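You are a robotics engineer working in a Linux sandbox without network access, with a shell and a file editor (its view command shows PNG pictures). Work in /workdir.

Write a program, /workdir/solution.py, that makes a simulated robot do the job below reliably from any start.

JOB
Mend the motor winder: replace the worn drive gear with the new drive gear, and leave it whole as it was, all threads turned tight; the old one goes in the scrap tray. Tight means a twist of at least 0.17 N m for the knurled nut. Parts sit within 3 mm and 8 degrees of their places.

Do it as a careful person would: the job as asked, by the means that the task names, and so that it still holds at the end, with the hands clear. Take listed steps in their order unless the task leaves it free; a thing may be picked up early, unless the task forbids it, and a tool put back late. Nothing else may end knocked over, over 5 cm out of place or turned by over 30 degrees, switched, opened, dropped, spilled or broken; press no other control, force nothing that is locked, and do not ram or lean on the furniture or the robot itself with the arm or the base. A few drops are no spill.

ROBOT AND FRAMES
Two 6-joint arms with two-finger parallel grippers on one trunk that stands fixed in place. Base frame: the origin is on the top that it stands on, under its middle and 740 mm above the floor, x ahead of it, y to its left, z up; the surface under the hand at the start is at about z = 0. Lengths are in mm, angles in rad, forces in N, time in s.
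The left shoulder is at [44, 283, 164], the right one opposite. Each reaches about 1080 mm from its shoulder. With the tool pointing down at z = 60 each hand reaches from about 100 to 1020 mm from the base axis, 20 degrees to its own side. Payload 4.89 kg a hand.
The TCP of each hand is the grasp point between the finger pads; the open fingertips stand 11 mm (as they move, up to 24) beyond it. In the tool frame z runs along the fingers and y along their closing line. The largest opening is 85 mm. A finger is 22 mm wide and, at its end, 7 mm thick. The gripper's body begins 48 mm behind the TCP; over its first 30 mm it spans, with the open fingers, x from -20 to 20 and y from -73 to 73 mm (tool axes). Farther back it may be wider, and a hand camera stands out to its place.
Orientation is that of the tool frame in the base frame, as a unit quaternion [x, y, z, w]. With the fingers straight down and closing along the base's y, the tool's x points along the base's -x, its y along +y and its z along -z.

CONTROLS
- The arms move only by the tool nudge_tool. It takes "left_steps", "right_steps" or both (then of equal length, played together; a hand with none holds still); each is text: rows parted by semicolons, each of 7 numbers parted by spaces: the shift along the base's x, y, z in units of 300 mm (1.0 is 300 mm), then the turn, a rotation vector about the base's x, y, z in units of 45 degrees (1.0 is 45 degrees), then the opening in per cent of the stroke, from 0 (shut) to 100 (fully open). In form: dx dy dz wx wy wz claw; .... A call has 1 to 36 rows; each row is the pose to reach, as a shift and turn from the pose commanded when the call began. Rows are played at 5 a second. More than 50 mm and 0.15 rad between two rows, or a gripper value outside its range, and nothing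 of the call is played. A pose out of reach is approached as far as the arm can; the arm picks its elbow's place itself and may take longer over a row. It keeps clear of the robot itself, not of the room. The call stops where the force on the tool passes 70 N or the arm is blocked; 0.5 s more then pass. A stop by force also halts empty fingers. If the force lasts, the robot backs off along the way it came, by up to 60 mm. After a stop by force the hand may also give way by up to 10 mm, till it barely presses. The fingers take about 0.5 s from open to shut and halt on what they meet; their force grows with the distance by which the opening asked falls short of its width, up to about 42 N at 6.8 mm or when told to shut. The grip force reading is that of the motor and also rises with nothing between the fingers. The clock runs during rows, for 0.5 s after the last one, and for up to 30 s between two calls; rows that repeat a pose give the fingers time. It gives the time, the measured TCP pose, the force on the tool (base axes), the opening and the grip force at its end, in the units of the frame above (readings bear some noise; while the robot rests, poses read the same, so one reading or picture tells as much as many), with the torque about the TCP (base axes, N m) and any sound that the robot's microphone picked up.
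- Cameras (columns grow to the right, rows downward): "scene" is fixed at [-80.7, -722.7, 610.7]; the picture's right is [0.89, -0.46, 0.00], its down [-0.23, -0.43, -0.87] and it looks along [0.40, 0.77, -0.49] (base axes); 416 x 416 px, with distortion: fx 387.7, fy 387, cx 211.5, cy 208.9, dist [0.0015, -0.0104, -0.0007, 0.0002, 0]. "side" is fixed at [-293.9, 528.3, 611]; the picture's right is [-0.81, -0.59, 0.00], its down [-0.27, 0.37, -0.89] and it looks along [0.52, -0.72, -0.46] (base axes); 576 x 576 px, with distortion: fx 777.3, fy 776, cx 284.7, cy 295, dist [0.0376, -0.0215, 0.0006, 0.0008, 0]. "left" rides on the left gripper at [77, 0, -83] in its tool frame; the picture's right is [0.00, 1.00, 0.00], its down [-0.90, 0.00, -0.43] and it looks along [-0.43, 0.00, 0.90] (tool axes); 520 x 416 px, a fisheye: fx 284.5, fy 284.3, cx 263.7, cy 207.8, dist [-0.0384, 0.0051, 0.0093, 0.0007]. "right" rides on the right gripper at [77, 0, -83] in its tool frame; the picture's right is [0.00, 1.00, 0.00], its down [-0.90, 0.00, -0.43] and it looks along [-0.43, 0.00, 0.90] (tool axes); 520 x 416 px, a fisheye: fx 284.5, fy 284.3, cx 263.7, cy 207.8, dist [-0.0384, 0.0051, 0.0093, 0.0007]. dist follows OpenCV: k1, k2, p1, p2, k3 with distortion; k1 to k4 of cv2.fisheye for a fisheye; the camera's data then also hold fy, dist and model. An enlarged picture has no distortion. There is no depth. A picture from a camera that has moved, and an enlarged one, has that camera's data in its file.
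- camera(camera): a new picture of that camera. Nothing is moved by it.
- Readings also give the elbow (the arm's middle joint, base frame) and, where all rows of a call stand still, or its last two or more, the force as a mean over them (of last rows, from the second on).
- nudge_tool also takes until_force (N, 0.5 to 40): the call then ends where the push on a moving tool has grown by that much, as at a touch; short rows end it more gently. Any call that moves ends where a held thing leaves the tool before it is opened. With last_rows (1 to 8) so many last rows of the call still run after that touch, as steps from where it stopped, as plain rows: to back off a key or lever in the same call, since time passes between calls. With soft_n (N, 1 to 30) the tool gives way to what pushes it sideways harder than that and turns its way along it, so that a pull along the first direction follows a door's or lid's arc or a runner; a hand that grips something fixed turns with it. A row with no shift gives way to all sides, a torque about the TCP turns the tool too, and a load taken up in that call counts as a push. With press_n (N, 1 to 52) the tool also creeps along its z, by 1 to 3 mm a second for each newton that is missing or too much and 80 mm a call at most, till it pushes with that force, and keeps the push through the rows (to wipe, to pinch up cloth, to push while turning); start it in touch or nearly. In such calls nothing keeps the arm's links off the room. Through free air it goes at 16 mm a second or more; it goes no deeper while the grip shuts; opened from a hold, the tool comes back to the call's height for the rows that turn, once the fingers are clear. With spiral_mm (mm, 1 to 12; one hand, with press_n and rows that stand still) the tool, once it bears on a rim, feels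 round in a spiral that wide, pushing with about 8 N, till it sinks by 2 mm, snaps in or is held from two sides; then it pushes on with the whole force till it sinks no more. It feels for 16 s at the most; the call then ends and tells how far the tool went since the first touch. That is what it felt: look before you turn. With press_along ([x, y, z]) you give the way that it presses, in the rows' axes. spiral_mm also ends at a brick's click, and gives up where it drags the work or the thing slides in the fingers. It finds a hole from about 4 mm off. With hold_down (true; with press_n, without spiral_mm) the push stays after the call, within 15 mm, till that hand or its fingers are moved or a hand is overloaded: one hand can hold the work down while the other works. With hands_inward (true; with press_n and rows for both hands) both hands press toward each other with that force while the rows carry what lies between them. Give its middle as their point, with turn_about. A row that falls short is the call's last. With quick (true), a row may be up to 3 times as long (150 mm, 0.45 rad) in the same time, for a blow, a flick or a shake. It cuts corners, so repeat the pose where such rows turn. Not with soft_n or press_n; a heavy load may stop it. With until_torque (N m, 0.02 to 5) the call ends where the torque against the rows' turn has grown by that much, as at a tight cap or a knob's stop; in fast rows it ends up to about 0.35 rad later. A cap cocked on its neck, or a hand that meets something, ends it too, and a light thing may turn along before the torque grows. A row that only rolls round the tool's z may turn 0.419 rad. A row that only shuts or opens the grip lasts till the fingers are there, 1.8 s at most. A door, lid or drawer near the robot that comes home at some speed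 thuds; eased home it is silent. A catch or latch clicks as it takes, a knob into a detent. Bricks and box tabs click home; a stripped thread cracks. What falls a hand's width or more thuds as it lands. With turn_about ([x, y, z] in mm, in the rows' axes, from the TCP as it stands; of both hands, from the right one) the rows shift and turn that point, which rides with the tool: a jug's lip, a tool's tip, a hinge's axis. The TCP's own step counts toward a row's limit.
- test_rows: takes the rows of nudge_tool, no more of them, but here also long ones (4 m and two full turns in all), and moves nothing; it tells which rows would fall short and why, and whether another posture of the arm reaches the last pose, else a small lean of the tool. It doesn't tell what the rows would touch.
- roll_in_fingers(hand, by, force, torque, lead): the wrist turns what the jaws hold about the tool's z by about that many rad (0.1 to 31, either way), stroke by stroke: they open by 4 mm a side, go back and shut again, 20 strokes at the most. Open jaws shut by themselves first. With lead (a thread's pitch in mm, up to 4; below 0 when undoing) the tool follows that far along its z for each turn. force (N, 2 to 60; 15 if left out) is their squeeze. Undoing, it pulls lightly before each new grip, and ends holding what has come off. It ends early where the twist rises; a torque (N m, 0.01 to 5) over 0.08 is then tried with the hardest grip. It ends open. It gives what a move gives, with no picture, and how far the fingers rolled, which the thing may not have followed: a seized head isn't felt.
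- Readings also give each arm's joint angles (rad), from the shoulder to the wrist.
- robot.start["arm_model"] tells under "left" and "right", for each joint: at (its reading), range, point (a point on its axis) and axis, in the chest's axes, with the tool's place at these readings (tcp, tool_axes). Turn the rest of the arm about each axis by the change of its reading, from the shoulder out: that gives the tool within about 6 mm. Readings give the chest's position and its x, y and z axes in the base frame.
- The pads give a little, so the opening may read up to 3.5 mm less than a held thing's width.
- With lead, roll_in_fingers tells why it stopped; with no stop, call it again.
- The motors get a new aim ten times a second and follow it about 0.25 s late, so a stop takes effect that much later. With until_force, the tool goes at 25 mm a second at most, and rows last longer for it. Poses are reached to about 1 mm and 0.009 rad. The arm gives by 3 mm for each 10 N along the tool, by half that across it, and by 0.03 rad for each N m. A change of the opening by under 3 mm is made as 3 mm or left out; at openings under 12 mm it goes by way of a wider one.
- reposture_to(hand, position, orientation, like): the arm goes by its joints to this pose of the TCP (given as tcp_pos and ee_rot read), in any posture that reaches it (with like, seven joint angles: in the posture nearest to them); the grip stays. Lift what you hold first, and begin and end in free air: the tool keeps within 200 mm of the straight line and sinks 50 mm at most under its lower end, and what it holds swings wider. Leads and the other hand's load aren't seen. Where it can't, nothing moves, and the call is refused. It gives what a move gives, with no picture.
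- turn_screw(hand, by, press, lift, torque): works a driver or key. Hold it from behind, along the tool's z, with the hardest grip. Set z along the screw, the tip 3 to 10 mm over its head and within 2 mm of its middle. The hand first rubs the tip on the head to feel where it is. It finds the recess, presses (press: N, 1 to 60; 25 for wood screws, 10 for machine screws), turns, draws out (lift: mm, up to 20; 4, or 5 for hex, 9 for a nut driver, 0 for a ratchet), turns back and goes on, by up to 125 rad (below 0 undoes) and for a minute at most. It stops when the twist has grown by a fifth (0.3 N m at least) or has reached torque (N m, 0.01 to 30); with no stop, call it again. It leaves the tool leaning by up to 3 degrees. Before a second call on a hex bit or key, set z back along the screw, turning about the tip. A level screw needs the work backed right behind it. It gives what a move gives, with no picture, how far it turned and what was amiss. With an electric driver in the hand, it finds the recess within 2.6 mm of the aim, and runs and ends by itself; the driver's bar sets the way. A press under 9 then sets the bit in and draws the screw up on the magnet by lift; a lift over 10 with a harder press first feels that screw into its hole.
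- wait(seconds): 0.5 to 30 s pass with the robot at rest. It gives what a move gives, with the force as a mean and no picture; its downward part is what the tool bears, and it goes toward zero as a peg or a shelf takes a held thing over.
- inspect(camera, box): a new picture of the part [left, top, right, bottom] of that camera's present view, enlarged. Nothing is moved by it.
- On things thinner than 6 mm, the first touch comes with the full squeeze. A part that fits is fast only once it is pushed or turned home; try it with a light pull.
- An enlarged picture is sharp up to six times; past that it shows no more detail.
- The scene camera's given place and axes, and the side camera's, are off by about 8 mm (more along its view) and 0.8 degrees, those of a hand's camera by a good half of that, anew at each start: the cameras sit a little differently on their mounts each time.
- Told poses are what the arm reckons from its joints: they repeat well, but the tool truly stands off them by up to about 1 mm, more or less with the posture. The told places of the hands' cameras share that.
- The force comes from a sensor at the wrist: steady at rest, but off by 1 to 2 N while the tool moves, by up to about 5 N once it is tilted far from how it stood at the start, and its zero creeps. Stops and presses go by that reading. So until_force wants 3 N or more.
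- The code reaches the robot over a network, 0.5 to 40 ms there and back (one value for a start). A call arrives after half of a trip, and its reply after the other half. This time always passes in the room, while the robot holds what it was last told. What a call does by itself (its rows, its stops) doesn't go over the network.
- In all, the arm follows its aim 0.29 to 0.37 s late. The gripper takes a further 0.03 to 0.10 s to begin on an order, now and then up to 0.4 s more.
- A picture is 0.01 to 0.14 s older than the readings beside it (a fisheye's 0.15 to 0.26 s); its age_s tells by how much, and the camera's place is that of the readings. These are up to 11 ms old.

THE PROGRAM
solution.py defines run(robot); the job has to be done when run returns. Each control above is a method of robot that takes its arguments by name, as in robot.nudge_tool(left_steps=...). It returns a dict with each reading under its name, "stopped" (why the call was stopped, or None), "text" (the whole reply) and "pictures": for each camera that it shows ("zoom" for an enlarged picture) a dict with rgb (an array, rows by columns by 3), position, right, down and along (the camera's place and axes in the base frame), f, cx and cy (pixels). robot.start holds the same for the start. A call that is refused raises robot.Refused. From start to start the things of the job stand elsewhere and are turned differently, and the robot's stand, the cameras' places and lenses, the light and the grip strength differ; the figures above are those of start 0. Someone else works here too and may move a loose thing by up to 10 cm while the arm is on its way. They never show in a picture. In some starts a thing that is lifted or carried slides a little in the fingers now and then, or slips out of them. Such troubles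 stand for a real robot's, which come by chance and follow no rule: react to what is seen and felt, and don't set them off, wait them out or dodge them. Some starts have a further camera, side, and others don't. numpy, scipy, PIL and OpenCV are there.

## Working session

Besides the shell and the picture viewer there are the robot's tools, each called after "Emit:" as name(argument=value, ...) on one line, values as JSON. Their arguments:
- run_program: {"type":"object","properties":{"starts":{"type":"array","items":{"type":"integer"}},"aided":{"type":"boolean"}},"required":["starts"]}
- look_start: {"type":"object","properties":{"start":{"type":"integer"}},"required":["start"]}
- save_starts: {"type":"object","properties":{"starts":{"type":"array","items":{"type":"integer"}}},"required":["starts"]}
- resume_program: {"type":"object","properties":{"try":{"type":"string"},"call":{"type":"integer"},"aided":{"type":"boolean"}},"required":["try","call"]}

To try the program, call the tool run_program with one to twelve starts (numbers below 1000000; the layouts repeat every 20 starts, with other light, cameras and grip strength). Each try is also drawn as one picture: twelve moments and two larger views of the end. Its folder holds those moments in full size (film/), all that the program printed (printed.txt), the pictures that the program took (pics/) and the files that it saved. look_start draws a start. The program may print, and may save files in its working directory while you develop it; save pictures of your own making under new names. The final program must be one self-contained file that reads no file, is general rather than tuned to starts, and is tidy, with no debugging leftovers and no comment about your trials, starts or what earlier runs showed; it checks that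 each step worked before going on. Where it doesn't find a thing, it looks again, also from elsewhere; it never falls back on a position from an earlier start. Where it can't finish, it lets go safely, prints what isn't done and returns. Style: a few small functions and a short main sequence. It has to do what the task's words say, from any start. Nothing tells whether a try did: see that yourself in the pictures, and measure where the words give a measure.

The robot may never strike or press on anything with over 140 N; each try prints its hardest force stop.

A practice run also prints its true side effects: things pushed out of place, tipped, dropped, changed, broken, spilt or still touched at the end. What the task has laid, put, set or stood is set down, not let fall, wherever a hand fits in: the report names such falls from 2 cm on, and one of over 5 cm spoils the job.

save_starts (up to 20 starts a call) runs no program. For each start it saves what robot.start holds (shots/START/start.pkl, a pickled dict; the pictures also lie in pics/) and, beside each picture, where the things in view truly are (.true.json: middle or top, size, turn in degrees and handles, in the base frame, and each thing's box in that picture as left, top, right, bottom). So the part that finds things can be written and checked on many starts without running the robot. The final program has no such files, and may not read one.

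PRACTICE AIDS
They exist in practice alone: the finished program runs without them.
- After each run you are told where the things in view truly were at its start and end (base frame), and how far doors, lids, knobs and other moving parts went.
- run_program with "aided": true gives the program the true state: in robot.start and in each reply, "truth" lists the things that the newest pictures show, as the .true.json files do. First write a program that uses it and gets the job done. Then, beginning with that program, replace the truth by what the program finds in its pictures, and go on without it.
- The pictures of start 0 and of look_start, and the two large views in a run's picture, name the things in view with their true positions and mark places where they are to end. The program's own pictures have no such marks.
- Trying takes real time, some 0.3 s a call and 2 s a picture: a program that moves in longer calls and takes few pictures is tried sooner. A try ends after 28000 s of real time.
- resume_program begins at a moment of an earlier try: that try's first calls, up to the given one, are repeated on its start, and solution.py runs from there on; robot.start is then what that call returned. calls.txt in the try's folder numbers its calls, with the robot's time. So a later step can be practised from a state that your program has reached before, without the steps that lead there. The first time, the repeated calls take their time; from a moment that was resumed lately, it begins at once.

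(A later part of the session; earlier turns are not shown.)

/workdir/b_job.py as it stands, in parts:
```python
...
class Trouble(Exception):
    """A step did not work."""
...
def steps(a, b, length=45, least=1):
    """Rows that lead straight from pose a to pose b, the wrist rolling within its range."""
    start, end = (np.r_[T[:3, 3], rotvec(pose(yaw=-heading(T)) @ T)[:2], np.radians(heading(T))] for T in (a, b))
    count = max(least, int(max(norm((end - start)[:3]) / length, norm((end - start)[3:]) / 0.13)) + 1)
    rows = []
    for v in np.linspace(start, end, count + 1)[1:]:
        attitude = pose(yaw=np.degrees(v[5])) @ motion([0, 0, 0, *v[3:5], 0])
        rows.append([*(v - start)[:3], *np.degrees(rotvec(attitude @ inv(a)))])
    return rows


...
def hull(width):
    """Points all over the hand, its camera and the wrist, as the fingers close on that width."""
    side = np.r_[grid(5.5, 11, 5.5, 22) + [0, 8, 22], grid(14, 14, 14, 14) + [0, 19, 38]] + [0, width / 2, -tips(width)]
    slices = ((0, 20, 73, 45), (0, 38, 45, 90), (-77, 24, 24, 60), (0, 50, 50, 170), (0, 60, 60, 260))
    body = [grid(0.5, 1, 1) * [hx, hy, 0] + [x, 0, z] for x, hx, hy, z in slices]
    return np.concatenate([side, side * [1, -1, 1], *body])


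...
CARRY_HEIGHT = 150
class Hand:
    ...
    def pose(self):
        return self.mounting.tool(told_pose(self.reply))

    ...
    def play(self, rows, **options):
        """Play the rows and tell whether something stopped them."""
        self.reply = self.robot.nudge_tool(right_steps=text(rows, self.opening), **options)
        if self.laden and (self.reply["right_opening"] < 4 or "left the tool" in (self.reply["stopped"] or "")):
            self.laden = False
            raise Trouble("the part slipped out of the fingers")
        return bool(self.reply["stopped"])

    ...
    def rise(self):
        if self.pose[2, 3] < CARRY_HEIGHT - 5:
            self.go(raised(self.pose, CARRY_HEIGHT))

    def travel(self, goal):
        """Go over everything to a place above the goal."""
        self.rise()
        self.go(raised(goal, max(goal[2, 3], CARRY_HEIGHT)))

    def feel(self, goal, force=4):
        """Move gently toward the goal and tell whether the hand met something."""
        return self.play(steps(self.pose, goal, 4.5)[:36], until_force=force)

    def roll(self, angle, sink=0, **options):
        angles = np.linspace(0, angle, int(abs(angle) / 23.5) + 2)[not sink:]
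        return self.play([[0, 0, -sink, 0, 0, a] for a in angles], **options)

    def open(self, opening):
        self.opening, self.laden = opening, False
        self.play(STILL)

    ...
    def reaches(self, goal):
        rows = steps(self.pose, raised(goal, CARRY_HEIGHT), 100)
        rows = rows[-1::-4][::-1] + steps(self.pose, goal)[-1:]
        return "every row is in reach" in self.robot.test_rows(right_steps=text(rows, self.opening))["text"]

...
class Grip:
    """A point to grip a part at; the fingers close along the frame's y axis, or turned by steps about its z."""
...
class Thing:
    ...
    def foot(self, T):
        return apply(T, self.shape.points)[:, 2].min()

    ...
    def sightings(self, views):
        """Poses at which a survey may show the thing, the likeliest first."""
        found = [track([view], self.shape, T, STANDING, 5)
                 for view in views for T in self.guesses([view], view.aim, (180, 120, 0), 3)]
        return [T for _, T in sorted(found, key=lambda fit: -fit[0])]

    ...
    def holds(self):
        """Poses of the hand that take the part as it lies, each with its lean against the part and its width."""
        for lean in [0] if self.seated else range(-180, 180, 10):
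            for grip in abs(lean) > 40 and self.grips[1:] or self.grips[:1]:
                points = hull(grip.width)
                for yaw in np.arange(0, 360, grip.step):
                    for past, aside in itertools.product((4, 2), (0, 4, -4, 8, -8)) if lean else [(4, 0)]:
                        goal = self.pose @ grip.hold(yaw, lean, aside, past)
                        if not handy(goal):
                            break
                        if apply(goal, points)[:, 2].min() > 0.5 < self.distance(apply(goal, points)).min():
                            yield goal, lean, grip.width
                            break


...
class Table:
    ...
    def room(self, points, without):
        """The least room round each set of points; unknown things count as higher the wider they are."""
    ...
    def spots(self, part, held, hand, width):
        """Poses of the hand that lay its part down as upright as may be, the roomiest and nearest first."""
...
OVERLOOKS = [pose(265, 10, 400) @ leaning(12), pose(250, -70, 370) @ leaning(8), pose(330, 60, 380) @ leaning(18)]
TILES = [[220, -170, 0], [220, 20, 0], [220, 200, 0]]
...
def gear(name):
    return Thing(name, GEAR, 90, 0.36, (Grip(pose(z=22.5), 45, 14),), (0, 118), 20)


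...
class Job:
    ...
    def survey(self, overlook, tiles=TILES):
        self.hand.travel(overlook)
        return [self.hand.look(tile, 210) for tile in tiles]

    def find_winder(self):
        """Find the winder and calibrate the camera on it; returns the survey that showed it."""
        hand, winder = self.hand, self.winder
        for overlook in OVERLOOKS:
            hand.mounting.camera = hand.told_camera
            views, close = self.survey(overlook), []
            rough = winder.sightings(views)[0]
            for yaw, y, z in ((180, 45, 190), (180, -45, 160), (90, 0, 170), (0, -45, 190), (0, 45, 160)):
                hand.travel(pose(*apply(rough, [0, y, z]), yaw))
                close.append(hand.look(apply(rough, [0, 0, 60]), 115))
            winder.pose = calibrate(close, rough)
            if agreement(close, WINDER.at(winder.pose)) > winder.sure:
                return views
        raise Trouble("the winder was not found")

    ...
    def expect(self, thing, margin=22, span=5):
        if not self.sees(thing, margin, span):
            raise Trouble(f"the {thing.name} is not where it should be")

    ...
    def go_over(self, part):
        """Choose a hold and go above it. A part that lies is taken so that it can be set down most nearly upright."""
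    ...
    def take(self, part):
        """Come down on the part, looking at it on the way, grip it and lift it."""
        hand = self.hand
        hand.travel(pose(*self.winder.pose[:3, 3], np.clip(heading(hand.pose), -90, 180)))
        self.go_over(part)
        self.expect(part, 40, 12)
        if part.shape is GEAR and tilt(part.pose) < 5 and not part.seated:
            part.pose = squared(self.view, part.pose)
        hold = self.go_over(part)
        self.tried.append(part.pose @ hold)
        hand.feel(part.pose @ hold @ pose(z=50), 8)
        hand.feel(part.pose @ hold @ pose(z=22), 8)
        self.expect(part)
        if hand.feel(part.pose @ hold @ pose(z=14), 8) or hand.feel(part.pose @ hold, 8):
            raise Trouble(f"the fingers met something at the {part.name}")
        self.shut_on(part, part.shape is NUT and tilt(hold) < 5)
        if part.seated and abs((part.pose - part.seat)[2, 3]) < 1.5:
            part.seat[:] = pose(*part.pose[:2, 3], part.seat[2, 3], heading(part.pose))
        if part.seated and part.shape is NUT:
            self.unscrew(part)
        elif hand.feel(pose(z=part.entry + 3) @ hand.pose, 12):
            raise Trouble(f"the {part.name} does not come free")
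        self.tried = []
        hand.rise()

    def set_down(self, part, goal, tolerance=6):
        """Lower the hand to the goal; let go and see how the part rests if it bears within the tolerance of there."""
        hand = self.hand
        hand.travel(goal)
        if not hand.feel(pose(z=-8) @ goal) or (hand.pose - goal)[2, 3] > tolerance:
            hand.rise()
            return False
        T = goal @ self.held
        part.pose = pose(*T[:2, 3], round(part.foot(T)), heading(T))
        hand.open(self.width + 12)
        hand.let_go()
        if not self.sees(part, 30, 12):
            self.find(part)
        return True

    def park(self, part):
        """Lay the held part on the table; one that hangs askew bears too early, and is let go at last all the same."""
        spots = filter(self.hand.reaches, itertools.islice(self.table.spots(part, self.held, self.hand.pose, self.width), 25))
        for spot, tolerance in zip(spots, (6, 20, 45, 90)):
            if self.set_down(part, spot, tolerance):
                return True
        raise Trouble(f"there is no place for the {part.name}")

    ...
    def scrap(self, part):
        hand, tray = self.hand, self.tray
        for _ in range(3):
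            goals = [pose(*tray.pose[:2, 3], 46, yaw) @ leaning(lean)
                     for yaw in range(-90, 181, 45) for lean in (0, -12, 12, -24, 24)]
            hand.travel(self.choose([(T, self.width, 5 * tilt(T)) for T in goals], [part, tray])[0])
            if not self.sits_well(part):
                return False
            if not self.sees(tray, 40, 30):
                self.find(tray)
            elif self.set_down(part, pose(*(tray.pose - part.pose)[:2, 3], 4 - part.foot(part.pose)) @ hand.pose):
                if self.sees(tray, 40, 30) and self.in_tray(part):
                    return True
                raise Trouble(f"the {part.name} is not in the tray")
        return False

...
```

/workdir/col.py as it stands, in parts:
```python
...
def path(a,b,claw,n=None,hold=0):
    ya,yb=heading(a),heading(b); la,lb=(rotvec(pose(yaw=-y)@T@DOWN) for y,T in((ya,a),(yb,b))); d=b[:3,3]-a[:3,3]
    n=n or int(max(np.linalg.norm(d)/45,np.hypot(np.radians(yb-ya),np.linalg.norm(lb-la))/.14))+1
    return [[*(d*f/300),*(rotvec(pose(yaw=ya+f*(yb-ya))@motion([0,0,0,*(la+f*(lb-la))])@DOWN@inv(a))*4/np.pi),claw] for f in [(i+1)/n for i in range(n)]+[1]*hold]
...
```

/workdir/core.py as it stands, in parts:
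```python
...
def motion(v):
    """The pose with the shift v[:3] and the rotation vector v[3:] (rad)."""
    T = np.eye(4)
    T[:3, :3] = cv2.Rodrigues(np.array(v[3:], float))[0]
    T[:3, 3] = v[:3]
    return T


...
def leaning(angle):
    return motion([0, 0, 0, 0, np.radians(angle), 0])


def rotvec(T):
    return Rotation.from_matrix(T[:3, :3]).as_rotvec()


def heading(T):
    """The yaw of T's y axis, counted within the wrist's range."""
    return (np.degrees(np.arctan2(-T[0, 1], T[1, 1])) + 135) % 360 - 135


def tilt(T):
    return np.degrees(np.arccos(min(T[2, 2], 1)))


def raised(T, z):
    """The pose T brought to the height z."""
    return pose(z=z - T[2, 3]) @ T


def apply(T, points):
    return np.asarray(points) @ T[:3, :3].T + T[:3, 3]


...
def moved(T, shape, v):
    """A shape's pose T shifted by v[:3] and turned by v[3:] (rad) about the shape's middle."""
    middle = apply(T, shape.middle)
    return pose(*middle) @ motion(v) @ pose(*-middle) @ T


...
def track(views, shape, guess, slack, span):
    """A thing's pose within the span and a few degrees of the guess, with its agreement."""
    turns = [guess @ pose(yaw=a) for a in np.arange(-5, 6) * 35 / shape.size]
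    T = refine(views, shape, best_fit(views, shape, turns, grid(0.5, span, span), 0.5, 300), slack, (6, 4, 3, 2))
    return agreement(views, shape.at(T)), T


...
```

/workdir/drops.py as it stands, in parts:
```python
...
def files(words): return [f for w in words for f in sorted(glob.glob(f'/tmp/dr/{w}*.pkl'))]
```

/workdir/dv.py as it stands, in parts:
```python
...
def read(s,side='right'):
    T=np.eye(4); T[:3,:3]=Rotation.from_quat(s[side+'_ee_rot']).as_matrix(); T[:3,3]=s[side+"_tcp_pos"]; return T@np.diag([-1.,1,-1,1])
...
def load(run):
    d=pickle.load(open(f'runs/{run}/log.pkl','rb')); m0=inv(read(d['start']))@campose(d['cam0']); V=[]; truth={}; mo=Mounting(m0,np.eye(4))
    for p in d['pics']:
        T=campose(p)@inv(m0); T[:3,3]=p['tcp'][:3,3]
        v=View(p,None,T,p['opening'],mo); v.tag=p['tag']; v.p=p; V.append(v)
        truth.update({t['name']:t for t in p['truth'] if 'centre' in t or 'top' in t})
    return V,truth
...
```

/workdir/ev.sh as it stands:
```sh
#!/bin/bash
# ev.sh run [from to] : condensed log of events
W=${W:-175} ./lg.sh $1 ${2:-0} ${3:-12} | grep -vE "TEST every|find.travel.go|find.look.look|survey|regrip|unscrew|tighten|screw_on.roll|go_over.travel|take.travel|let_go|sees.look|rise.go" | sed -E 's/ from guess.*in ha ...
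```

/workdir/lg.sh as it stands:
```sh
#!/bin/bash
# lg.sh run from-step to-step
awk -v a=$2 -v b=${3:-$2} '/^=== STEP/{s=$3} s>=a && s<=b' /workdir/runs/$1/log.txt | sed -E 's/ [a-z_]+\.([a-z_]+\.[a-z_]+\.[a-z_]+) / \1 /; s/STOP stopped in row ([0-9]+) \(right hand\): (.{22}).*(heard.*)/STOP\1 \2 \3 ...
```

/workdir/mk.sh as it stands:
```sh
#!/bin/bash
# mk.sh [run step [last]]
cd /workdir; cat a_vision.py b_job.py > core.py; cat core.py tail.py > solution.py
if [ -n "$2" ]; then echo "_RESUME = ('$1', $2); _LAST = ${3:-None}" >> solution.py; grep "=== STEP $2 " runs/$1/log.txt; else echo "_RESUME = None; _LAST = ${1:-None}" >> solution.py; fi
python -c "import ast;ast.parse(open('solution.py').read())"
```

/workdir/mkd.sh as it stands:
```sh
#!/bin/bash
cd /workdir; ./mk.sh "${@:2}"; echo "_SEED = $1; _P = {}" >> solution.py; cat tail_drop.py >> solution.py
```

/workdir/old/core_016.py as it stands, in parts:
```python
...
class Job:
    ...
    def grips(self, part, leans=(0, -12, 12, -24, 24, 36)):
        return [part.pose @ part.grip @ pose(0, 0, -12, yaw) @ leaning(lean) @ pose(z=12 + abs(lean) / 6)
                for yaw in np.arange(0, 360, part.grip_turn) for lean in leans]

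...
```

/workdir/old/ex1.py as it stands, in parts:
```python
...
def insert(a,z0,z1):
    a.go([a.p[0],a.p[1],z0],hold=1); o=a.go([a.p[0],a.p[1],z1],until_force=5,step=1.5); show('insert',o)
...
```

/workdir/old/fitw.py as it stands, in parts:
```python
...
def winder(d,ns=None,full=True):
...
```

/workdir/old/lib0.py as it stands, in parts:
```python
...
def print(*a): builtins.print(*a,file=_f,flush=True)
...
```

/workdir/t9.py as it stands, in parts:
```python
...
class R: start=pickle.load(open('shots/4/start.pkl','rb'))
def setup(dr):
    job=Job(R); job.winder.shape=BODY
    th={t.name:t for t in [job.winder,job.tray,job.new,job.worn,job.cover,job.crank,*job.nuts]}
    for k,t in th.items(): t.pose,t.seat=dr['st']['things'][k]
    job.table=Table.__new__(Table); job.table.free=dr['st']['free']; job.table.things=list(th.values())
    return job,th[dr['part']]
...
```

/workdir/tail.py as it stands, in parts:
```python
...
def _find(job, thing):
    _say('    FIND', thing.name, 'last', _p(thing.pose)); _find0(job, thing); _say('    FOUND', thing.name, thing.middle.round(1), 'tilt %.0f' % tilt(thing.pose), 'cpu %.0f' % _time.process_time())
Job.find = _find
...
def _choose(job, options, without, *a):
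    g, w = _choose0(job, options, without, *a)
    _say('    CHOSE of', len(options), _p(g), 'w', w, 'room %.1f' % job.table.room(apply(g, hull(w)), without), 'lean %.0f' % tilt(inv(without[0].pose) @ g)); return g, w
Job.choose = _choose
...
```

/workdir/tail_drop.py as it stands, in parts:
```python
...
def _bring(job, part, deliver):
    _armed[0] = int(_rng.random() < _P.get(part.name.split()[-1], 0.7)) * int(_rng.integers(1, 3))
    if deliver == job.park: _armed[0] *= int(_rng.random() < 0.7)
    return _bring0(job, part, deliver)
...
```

```bash
cd /workdir && python - <<'E'
def rep(a,b):
    global s
    assert s.count(a)==1,(a,s.count(a)); s=s.replace(a,b)
s=open('a_vision.py').read()
rep('''    turns = [guess @ pose(yaw=a) for a in np.arange(-5, 6) * 35 / shape.size]
''','''    turns = [moved(guess, shape, [0, 0, 0, 0, 0, turn]) for turn in np.arange(-5, 6) * 0.6 / shape.size]
''')
open('a_vision.py','w').write(s)
s=open('b_job.py').read()
rep('''    start, end = (np.r_[T[:3, 3], rotvec(pose(yaw=-heading(T)) @ T)[:2], np.radians(heading(T))] for T in (a, b))
    count = max(least, int(max(norm((end - start)[:3]) / length, norm((end - start)[3:]) / 0.13)) + 1)
    rows = []
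    for v in np.linspace(start, end, count + 1)[1:]:
        attitude = pose(yaw=np.degrees(v[5])) @ motion([0, 0, 0, *v[3:5], 0])
        rows.append([*(v - start)[:3], *np.degrees(rotvec(attitude @ inv(a)))])
    return rows
''','''    start, end = (np.r_[T[:3, 3], rotvec(pose(yaw=-heading(T)) @ T), heading(T)] for T in (a, b))
    way = end - start
    count = max(least, int(max(norm(way[:3]) / length, (norm(way[3:6]) + np.radians(abs(way[6]))) / 0.14)) + 1)
    return [[*(v - start)[:3], *np.degrees(rotvec(pose(yaw=v[6]) @ motion(v[:6]) @ inv(a)))]
            for v in np.linspace(start, end, count + 1)[1:]]
''')
rep('''        return self.play(steps(self.pose, goal, 4.5)[:36], until_force=force)
''','''        return self.play(steps(self.pose, goal, 4.5, 9)[:36], until_force=force)
''')
rep('''        rows = steps(self.pose, raised(goal, CARRY_HEIGHT), 100)
        rows = rows[-1::-4][::-1] + steps(self.pose, goal)[-1:]
''','''        """Whether the arm can come down to the goal, straight and along the fingers."""
        near = goal @ pose(z=50)
        rows = steps(self.pose, raised(near, CARRY_HEIGHT), 100)[-1::-4][::-1]
        rows += [steps(self.pose, T)[-1] for T in (near, goal, raised(goal, CARRY_HEIGHT))]
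''')
rep('''            for grip in abs(lean) > 40 and self.grips[1:] or self.grips[:1]:
                points = hull(grip.width)
                for yaw in np.arange(0, 360, grip.step):
''','''            for grip in self.grips if abs(lean) > 40 else self.grips[:1]:
                points, up = hull(grip.width), (self.pose @ grip.frame)[2]
                level = np.degrees(np.arctan2(up[1], up[0])) if grip.step < 180 and tilt(self.pose) > 30 else 0
                for yaw in level + np.arange(0, 360, grip.step):
''')
rep('''(Grip(pose(z=22.5), 45, 14),), (0, 118), 20)''','''(Grip(pose(z=22.5), 45, 14), Grip(pose(z=4), 45, 50.5)), (0, 118), 20)''')
rep('''    def set_down(self, part, goal, tolerance=6):
        """Lower the hand to the goal; let go and see how the part rests if it bears within the tolerance of there."""
        hand = self.hand
        hand.travel(goal)
        if not hand.feel(pose(z=-8) @ goal) or (hand.pose - goal)[2, 3] > tolerance:
            hand.rise()
            return False
        T = goal @ self.held
        part.pose = pose(*T[:2, 3], round(part.foot(T)), heading(T))
''','''    def set_down(self, part, goal, floor, tolerance=6):
        """Lower the hand to the goal; let go and see how the part rests if it bears within the tolerance of there."""
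        hand = self.hand
        hand.travel(goal)
        bears = hand.feel(pose(z=10) @ goal) or hand.feel(pose(z=-8) @ goal)
        if not bears or (hand.pose - goal)[2, 3] > tolerance:
            hand.rise()
            return False
        T = goal @ self.held
        part.pose = pose(*T[:2, 3], floor, heading(T))
''')
rep("self.set_down(part, spot, tolerance)","self.set_down(part, spot, 0, tolerance)")
rep("4 - part.foot(part.pose)) @ hand.pose):","4 - part.foot(part.pose)) @ hand.pose, 4):")
rep('''        hand.feel(part.pose @ hold @ pose(z=50), 8)
        hand.feel(part.pose @ hold @ pose(z=22), 8)
        self.expect(part)
        if hand.feel(part.pose @ hold @ pose(z=14), 8) or hand.feel(part.pose @ hold, 8):
            raise Trouble(f"the fingers met something at the {part.name}")
''','''        hand.approach(part.pose @ hold, 50, 22)
        self.expect(part)
        hand.approach(part.pose @ hold, 14, 0)
''')
rep('''    def roll(self, angle''','''    def approach(self, goal, *distances):
        """Go gently to each of the distances behind the goal."""
        for T in (goal @ pose(z=distance) for distance in distances):
            if self.feel(T, 8) or norm((self.pose - T)[:3, 3]) > 4:
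                raise Trouble("the hand met something on its way down")

    def roll(self, angle''')
open('b_job.py','w').write(s)
E
./mk.sh; python - <<'E'
import sys; sys.path.insert(0,'/workdir')
from core import *
rng=np.random.default_rng(0); worst=0; err=0; n=0
def rnd(): return pose(*rng.uniform(-200,200,3),rng.uniform(-100,190))@motion([0,0,0,rng.uniform(-.5,.5),0,0])@leaning(rng.uniform(-40,60))
for _ in range(2000):
    a,b=rnd(),rnd(); rows=np.array(steps(a,b)); R=Rotation.from_rotvec(np.r_[[[0,0,0]],np.radians(rows[:,3:])])
    worst=max(worst,(R[1:]*R[:-1].inv()).magnitude().max()); err=max(err,abs(R[-1].as_matrix()@a[:3,:3]-b[:3,:3]).max()); n=max(n,len(rows))
print(worst,err,n)
E
./ev.sh 020_start124 5 5 | tail -22 | cut -c1-150
```

```text
0.13945188144859014 1.1102230246251565e-15 46
    ~~~~~~~~~~~~~~~~^^^^^^^^^^^^^^^^^^^^^^^^^^^^^^^^^^^^^^^^^^^^^^^^^^^^^^^^^^^^^^
  File "solution.py",line 512,in travel
    self.go(raised(goal,max(goal[2,3],CARRY_HEIGHT)))
    ~~~~~~~^^^^^^^^^^^^^^^^^^^^^^^^^^^^^^^^^^^^^^^^^^^^^
  File "solution.py",line 502,in go
    if self.play(rows) or norm((self.pose - goal)[:3,3]) > 5:
       ~~~~~~~~~^^^^^^
  File "solution.py",line 1185,in _play
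    return _play0(hand,rows,**k)
  File "solution.py",line 491,in play
    self.reply = self.robot.nudge_tool(right_steps=text(rows,self.opening),**options)
                 ~~~~~~~~~~~~~~~~~~~~~^^^^^^^^^^^^^^^^^^^^^^^^^^^^^^^^^^^^^^^^^^^^^^^^^
  File "solution.py",line 1094,in _call
    try: o = getattr(s._r,name)(**k)
             ~~~~~~~~~~~~~~~~~~~^^^^^
    return self._answer()
           ~~~~~~~~~~~~^^
Refused: row 1 steps farther than a row can; nothing moved
```

```bash
cd /workdir && python - <<'E'
def rep(a,b):
    global s
    assert s.count(a)==1,(a,s.count(a)); s=s.replace(a,b)
s=open('b_job.py').read()
rep('''        for overlook in OVERLOOKS:
            for T in thing.sightings(self.survey(overlook, [*TILES, thing.middle * [1, 1, 0]]))[:5]:
''','''        for overlook, shift in zip(OVERLOOKS, ([0, 0, 0], [40, -150, 0], [170, 0, 0])):
            for T in thing.sightings(self.survey(overlook, [*np.add(TILES, shift), thing.middle * [1, 1, 0]]))[:5]:
''')
open('b_job.py','w').write(s)
E
sed -i 's/_P.get(part.name.split()\[-1\], 0.7)/_P.get(part.name.split()[-1], 0.55)/' tail_drop.py
cat >> t9.py <<'E'
E
cat > t14.py <<'E'
from t9 import *
import os
class RR:
    start=R.start
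    @staticmethod
    def test_rows(**k): return dict(text='every row is in reach')
for a in files(sys.argv[1:]):
    f=a.replace('/dr/','/fit_')
    if not os.path.exists(f): continue
    dr=pickle.load(open(a,'rb')); job,part=setup(dr); part.pose=pickle.load(open(f,'rb')); job.hand.robot=RR
    if tilt(part.pose)<3 and part.pose[2,3]<2: continue
    job.hand.travel=lambda g:None; t=time.process_time()
    try:
        n=len(list(part.holds())); hold=job.go_over(part); g=part.pose@hold; held=inv(hold); job.held=held
        sp=next(job.table.spots(part,held,g,job.width),None)
        print(dr['name'],apply(inv(job.winder.pose),part.middle).round(),'tilt %.0f'%tilt(part.pose),'n',n,'w',job.width,'lean %.0f'%tilt(held),'hand tilt %.0f side %.0f'%(tilt(g),np.degrees(np.arcsin(g[2,1]))),'room %.0f'%job.table.room(apply(g,hull(job.width)),[part]),'release tilt %.0f foot %.0f'%(tilt(sp@held),part.foot(sp@held)) if sp is not None else 'NO SPOT','t%.1f'%(time.process_time()-t))
    except Trouble as e: print(dr['name'],apply(inv(job.winder.pose),part.middle).round(),'tilt %.0f'%tilt(part.pose),'n',n,e)
E
./mk.sh; python t14.py nut gear cover crank
```

```text
nut 40 144 [ -83. -117.    7.] tilt 180 n 72 w 24.25 lean 150 hand tilt 30 side -0 room 17 release tilt 95 foot 4 t2.8
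nut 40 220 [  2. 286.   7.] tilt 180 n 72 w 24.25 lean 150 hand tilt 30 side -0 room 66 release tilt 95 foot 4 t2.6
nut 41 271 [109.  24.   8.] tilt 180 n 80 w 24.25 lean 150 hand tilt 30 side -0 room 5 release tilt 95 foot 5 t2.4
nut 42 183 [  99. -223.   12.] tilt 90 n 8 w 24.25 lean 110 hand tilt 20 side 0 room 10 release tilt 55 foot 0 t2.5
nut 43 138 [ -44. -135.   12.] tilt 90 n 8 w 24.25 lean 50 hand tilt 40 side -0 room -2 release tilt 20 foot 0 t4.2
nut 43 220 [-30. 112.   8.] tilt 179 n 77 w 24.25 lean 140 hand tilt 40 side 1 room 8 release tilt 110 foot 0 t4.5
nut 45 156 [ 54. -83.   7.] tilt 180 n 80 w 24.25 lean 160 hand tilt 20 side -0 room 4 release tilt 105 foot 0 t2.6
nut 45 235 [ 189. -129.    7.] tilt 180 n 80 w 24.25 lean 150 hand tilt 30 side -0 room -3 release tilt 95 foot 4 t2.7
nut 46 147 [ 16. -63.  78.] tilt 0 n 80 w 24.25 lean 0 hand tilt 0 side -0 room 2 release tilt 0 foot -0 t3.6
nut 46 226 [ 41. 123.  12.] tilt 90 n 8 w 24.25 lean 80 hand tilt 10 side -0 room 6 release tilt 50 foot 0 t4.0
nut 48 250 [208. 231.  17.] tilt 95 n 14 w 24.25 lean 100 hand tilt 5 side -0 room -23 release tilt 70 foot 0 t3.0
nut 50 144 [125. -28.  13.] tilt 90 n 16 w 24.25 lean 90 hand tilt 0 side -0 room 14 release tilt 35 foot 1 t2.4
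nut 53 144 [58. -2.  7.] tilt 180 n 72 w 24.25 lean 150 hand tilt 30 side 0 room 5 release tilt 95 foot 5 t2.1
nut 53 265 [ 94. 118.   7.] tilt 180 n 72 w 24.25 lean 160 hand tilt 20 side 0 room 8 release tilt 105 foot 0 t2.2
nut 55 159 [-10. -58.  78.] tilt 0 n 72 w 24.25 lean 0 hand tilt 0 side 0 room 5 release tilt 0 foot -0 t3.4
nut 55 238 [-72.  51.   7.] tilt 180 n 80 w 24.25 lean 150 hand tilt 30 side -0 room 7 release tilt 95 foot 5 t2.9
nut 57 144 [-16.  -5.  78.] tilt 0 n 72 w 24.25 lean 0 hand tilt 0 side 0 room -5 release tilt 0 foot -0 t4.0
nut 57 217 [231.  23.   9.] tilt 22 n 37 w 24.25 lean 10 hand tilt 13 side -5 room -6 release tilt 0 foot -0 t3.8
nut 59 144 [-14. -59.  78.] tilt 1 n 70 w 24.25 lean 0 hand tilt 1 side 0 room 4 release tilt 0 foot -0 t3.6
nut 59 265 [78. 13.  6.] tilt 180 n 72 w 24.25 lean 170 hand tilt 10 side -0 room 14 release tilt 115 foot 5 t2.1
gear 40 306 [-40.  15.  18.] tilt 113 n 21 w 50.5 lean 100 hand tilt 13 side 0 room -7 release tilt 45 foot -0 t2.4
gear 41 351 [-2. 37. 71.] tilt 137 n 18 w 50.5 lean 100 hand tilt 37 side -0 room 19 release tilt 70 foot 0 t3.7
gear 42 362 [-105.    9.   23.] tilt 97 n 26 w 50.5 lean 60 hand tilt 37 side -0 room 4 release tilt 30 foot -0 t4.0
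gear 43 306 [ 43. -67.  18.] tilt 114 n 10 w 50.5 lean 120 hand tilt 6 side -0 room 2 release tilt 65 foot 0 t3.1
gear 45 315 [-53.  35.  16.] tilt 118 n 22 w 14 lean 80 hand tilt 38 side 0 room -7 release tilt 50 foot 0 t2.8
gear 46 300 [-72.  19.  15.] tilt 121 n 10 w 50.5 lean 90 hand tilt 31 side 0 room -1 release tilt 60 foot -0 t3.7
gear 48 366 [-77. -41.  15.] tilt 122 n 10 w 50.5 lean 90 hand tilt 32 side 0 room 12 release tilt 60 foot 0 t3.8
gear 50 360 [-34. -19.  19.] tilt 113 n 11 w 50.5 lean 120 hand tilt 7 side -0 room 3 release tilt 90 foot -0 t3.5
gear 53 345 [-62.   9.  15.] tilt 118 n 12 w 50.5 lean 80 hand tilt 38 side -0 room -3 release tilt 50 foot -0 t3.7
gear 55 312 [117. -53.  28.] tilt 6 n 44 w 14 lean 0 hand tilt 6 side -4 room 6 release tilt 0 foot -0 t3.0
gear 57 297 [-31.  35.  19.] tilt 113 n 11 w 50.5 lean 80 hand tilt 33 side -0 room -7 release tilt 50 foot 0 t3.3
cover 40 263 [68. 12. 14.] tilt 110 n 3 w 24.1 lean 80 hand tilt 30 side -0 room -3 release tilt 50 foot -0 t4.7
cover 41 308 [74. -9. 14.] tilt 110 n 6 w 24.1 lean 90 hand tilt 20 side -0 room 12 release tilt 60 foot 0 t4.5
cover 43 263 [36. 53. 36.] tilt 14 n 7 w 24.1 lean 0 hand tilt 14 side -0 room -2 release tilt 0 foot -0 t5.8
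cover 45 272 [-85.  28.  27.] tilt 12 n 8 w 24.1 lean 0 hand tilt 12 side -3 room 1 release tilt 0 foot -0 t4.7
cover 46 263 [105.  23.  14.] tilt 6 n 15 w 24.1 lean 0 hand tilt 6 side -6 room 14 release tilt 0 foot -0 t5.1
cover 48 287 [91. -6. 14.] tilt 110 n 6 w 24.1 lean 100 hand tilt 10 side -0 room -0 release tilt 45 foot 0 t2.5
cover 50 317 [96. 48. 14.] tilt 110 n 3 w 24.1 lean 100 hand tilt 10 side -1 room 1 release tilt 70 foot 0 t4.2
cover 53 302 [-110.  -99.   14.] tilt 110 n 6 w 24.1 lean 100 hand tilt 10 side -1 room 7 release tilt 70 foot -0 t3.6
cover 55 275 [77. -7. 17.] tilt 5 n 14 w 24.1 lean 0 hand tilt 5 side 0 room 2 release tilt 0 foot -0 t4.3
cover 57 254 [-95.  86.  14.] tilt 110 n 6 w 24.1 lean 90 hand tilt 20 side 1 room 18 release tilt 60 foot 0 t3.7
cover 59 308 [47. 71. 12.] tilt 9 n 16 w 24.1 lean 40 hand tilt 41 side 9 room 2 release tilt 0 foot 0 t5.2
crank 40 65 [ -1. -15.  73.] tilt 92 n 30 w 78.6 lean 60 hand tilt 33 side -7 room 14 release tilt 5 foot 2 t2.1
crank 41 65 [-1. -5. 65.] tilt 179 n 31 w 78.6 lean 150 hand tilt 29 side 0 room 16 release tilt 95 foot 0 t2.4
crank 42 59 [-85.  41.  11.] tilt 90 n 29 w 16 lean 70 hand tilt 20 side 4 room 17 release tilt 15 foot -0 t2.5
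crank 43 59 [75. 26. 18.] tilt 161 n 24 w 78.6 lean 150 hand tilt 27 side -17 room 4 release tilt 95 foot 0 t2.6
crank 46 65 [-52.  72.  19.] tilt 18 n 4 w 16 lean 50 hand tilt 32 side 1 room -1 release tilt 0 foot -0 t2.3
crank 48 59 [149. -33.  11.] tilt 90 n 29 w 78.6 lean 60 hand tilt 30 side 4 room -14 release tilt 30 foot 1 t4.3
crank 50 65 [  50. -106.   11.] tilt 90 n 15 w 16 lean 100 hand tilt 11 side 3 room 10 release tilt 45 foot 0 t2.6
crank 53 59 [-77. -38.  11.] tilt 90 n 31 w 16 lean 60 hand tilt 30 side -2 room 14 release tilt 30 foot 0 t4.5
crank 57 59 [-92. -37.  11.] tilt 90 n 15 w 16 lean 70 hand tilt 20 side 3 room 3 release tilt 40 foot 0 t4.0
crank 59 59 [-103.   13.    9.] tilt 90 n 27 w 78.6 lean 90 hand tilt 3 side 3 room 2 release tilt 60 foot 0 t4.6
```

```bash
cd /workdir && ./mkd.sh 2
```

```text
(no output)
```

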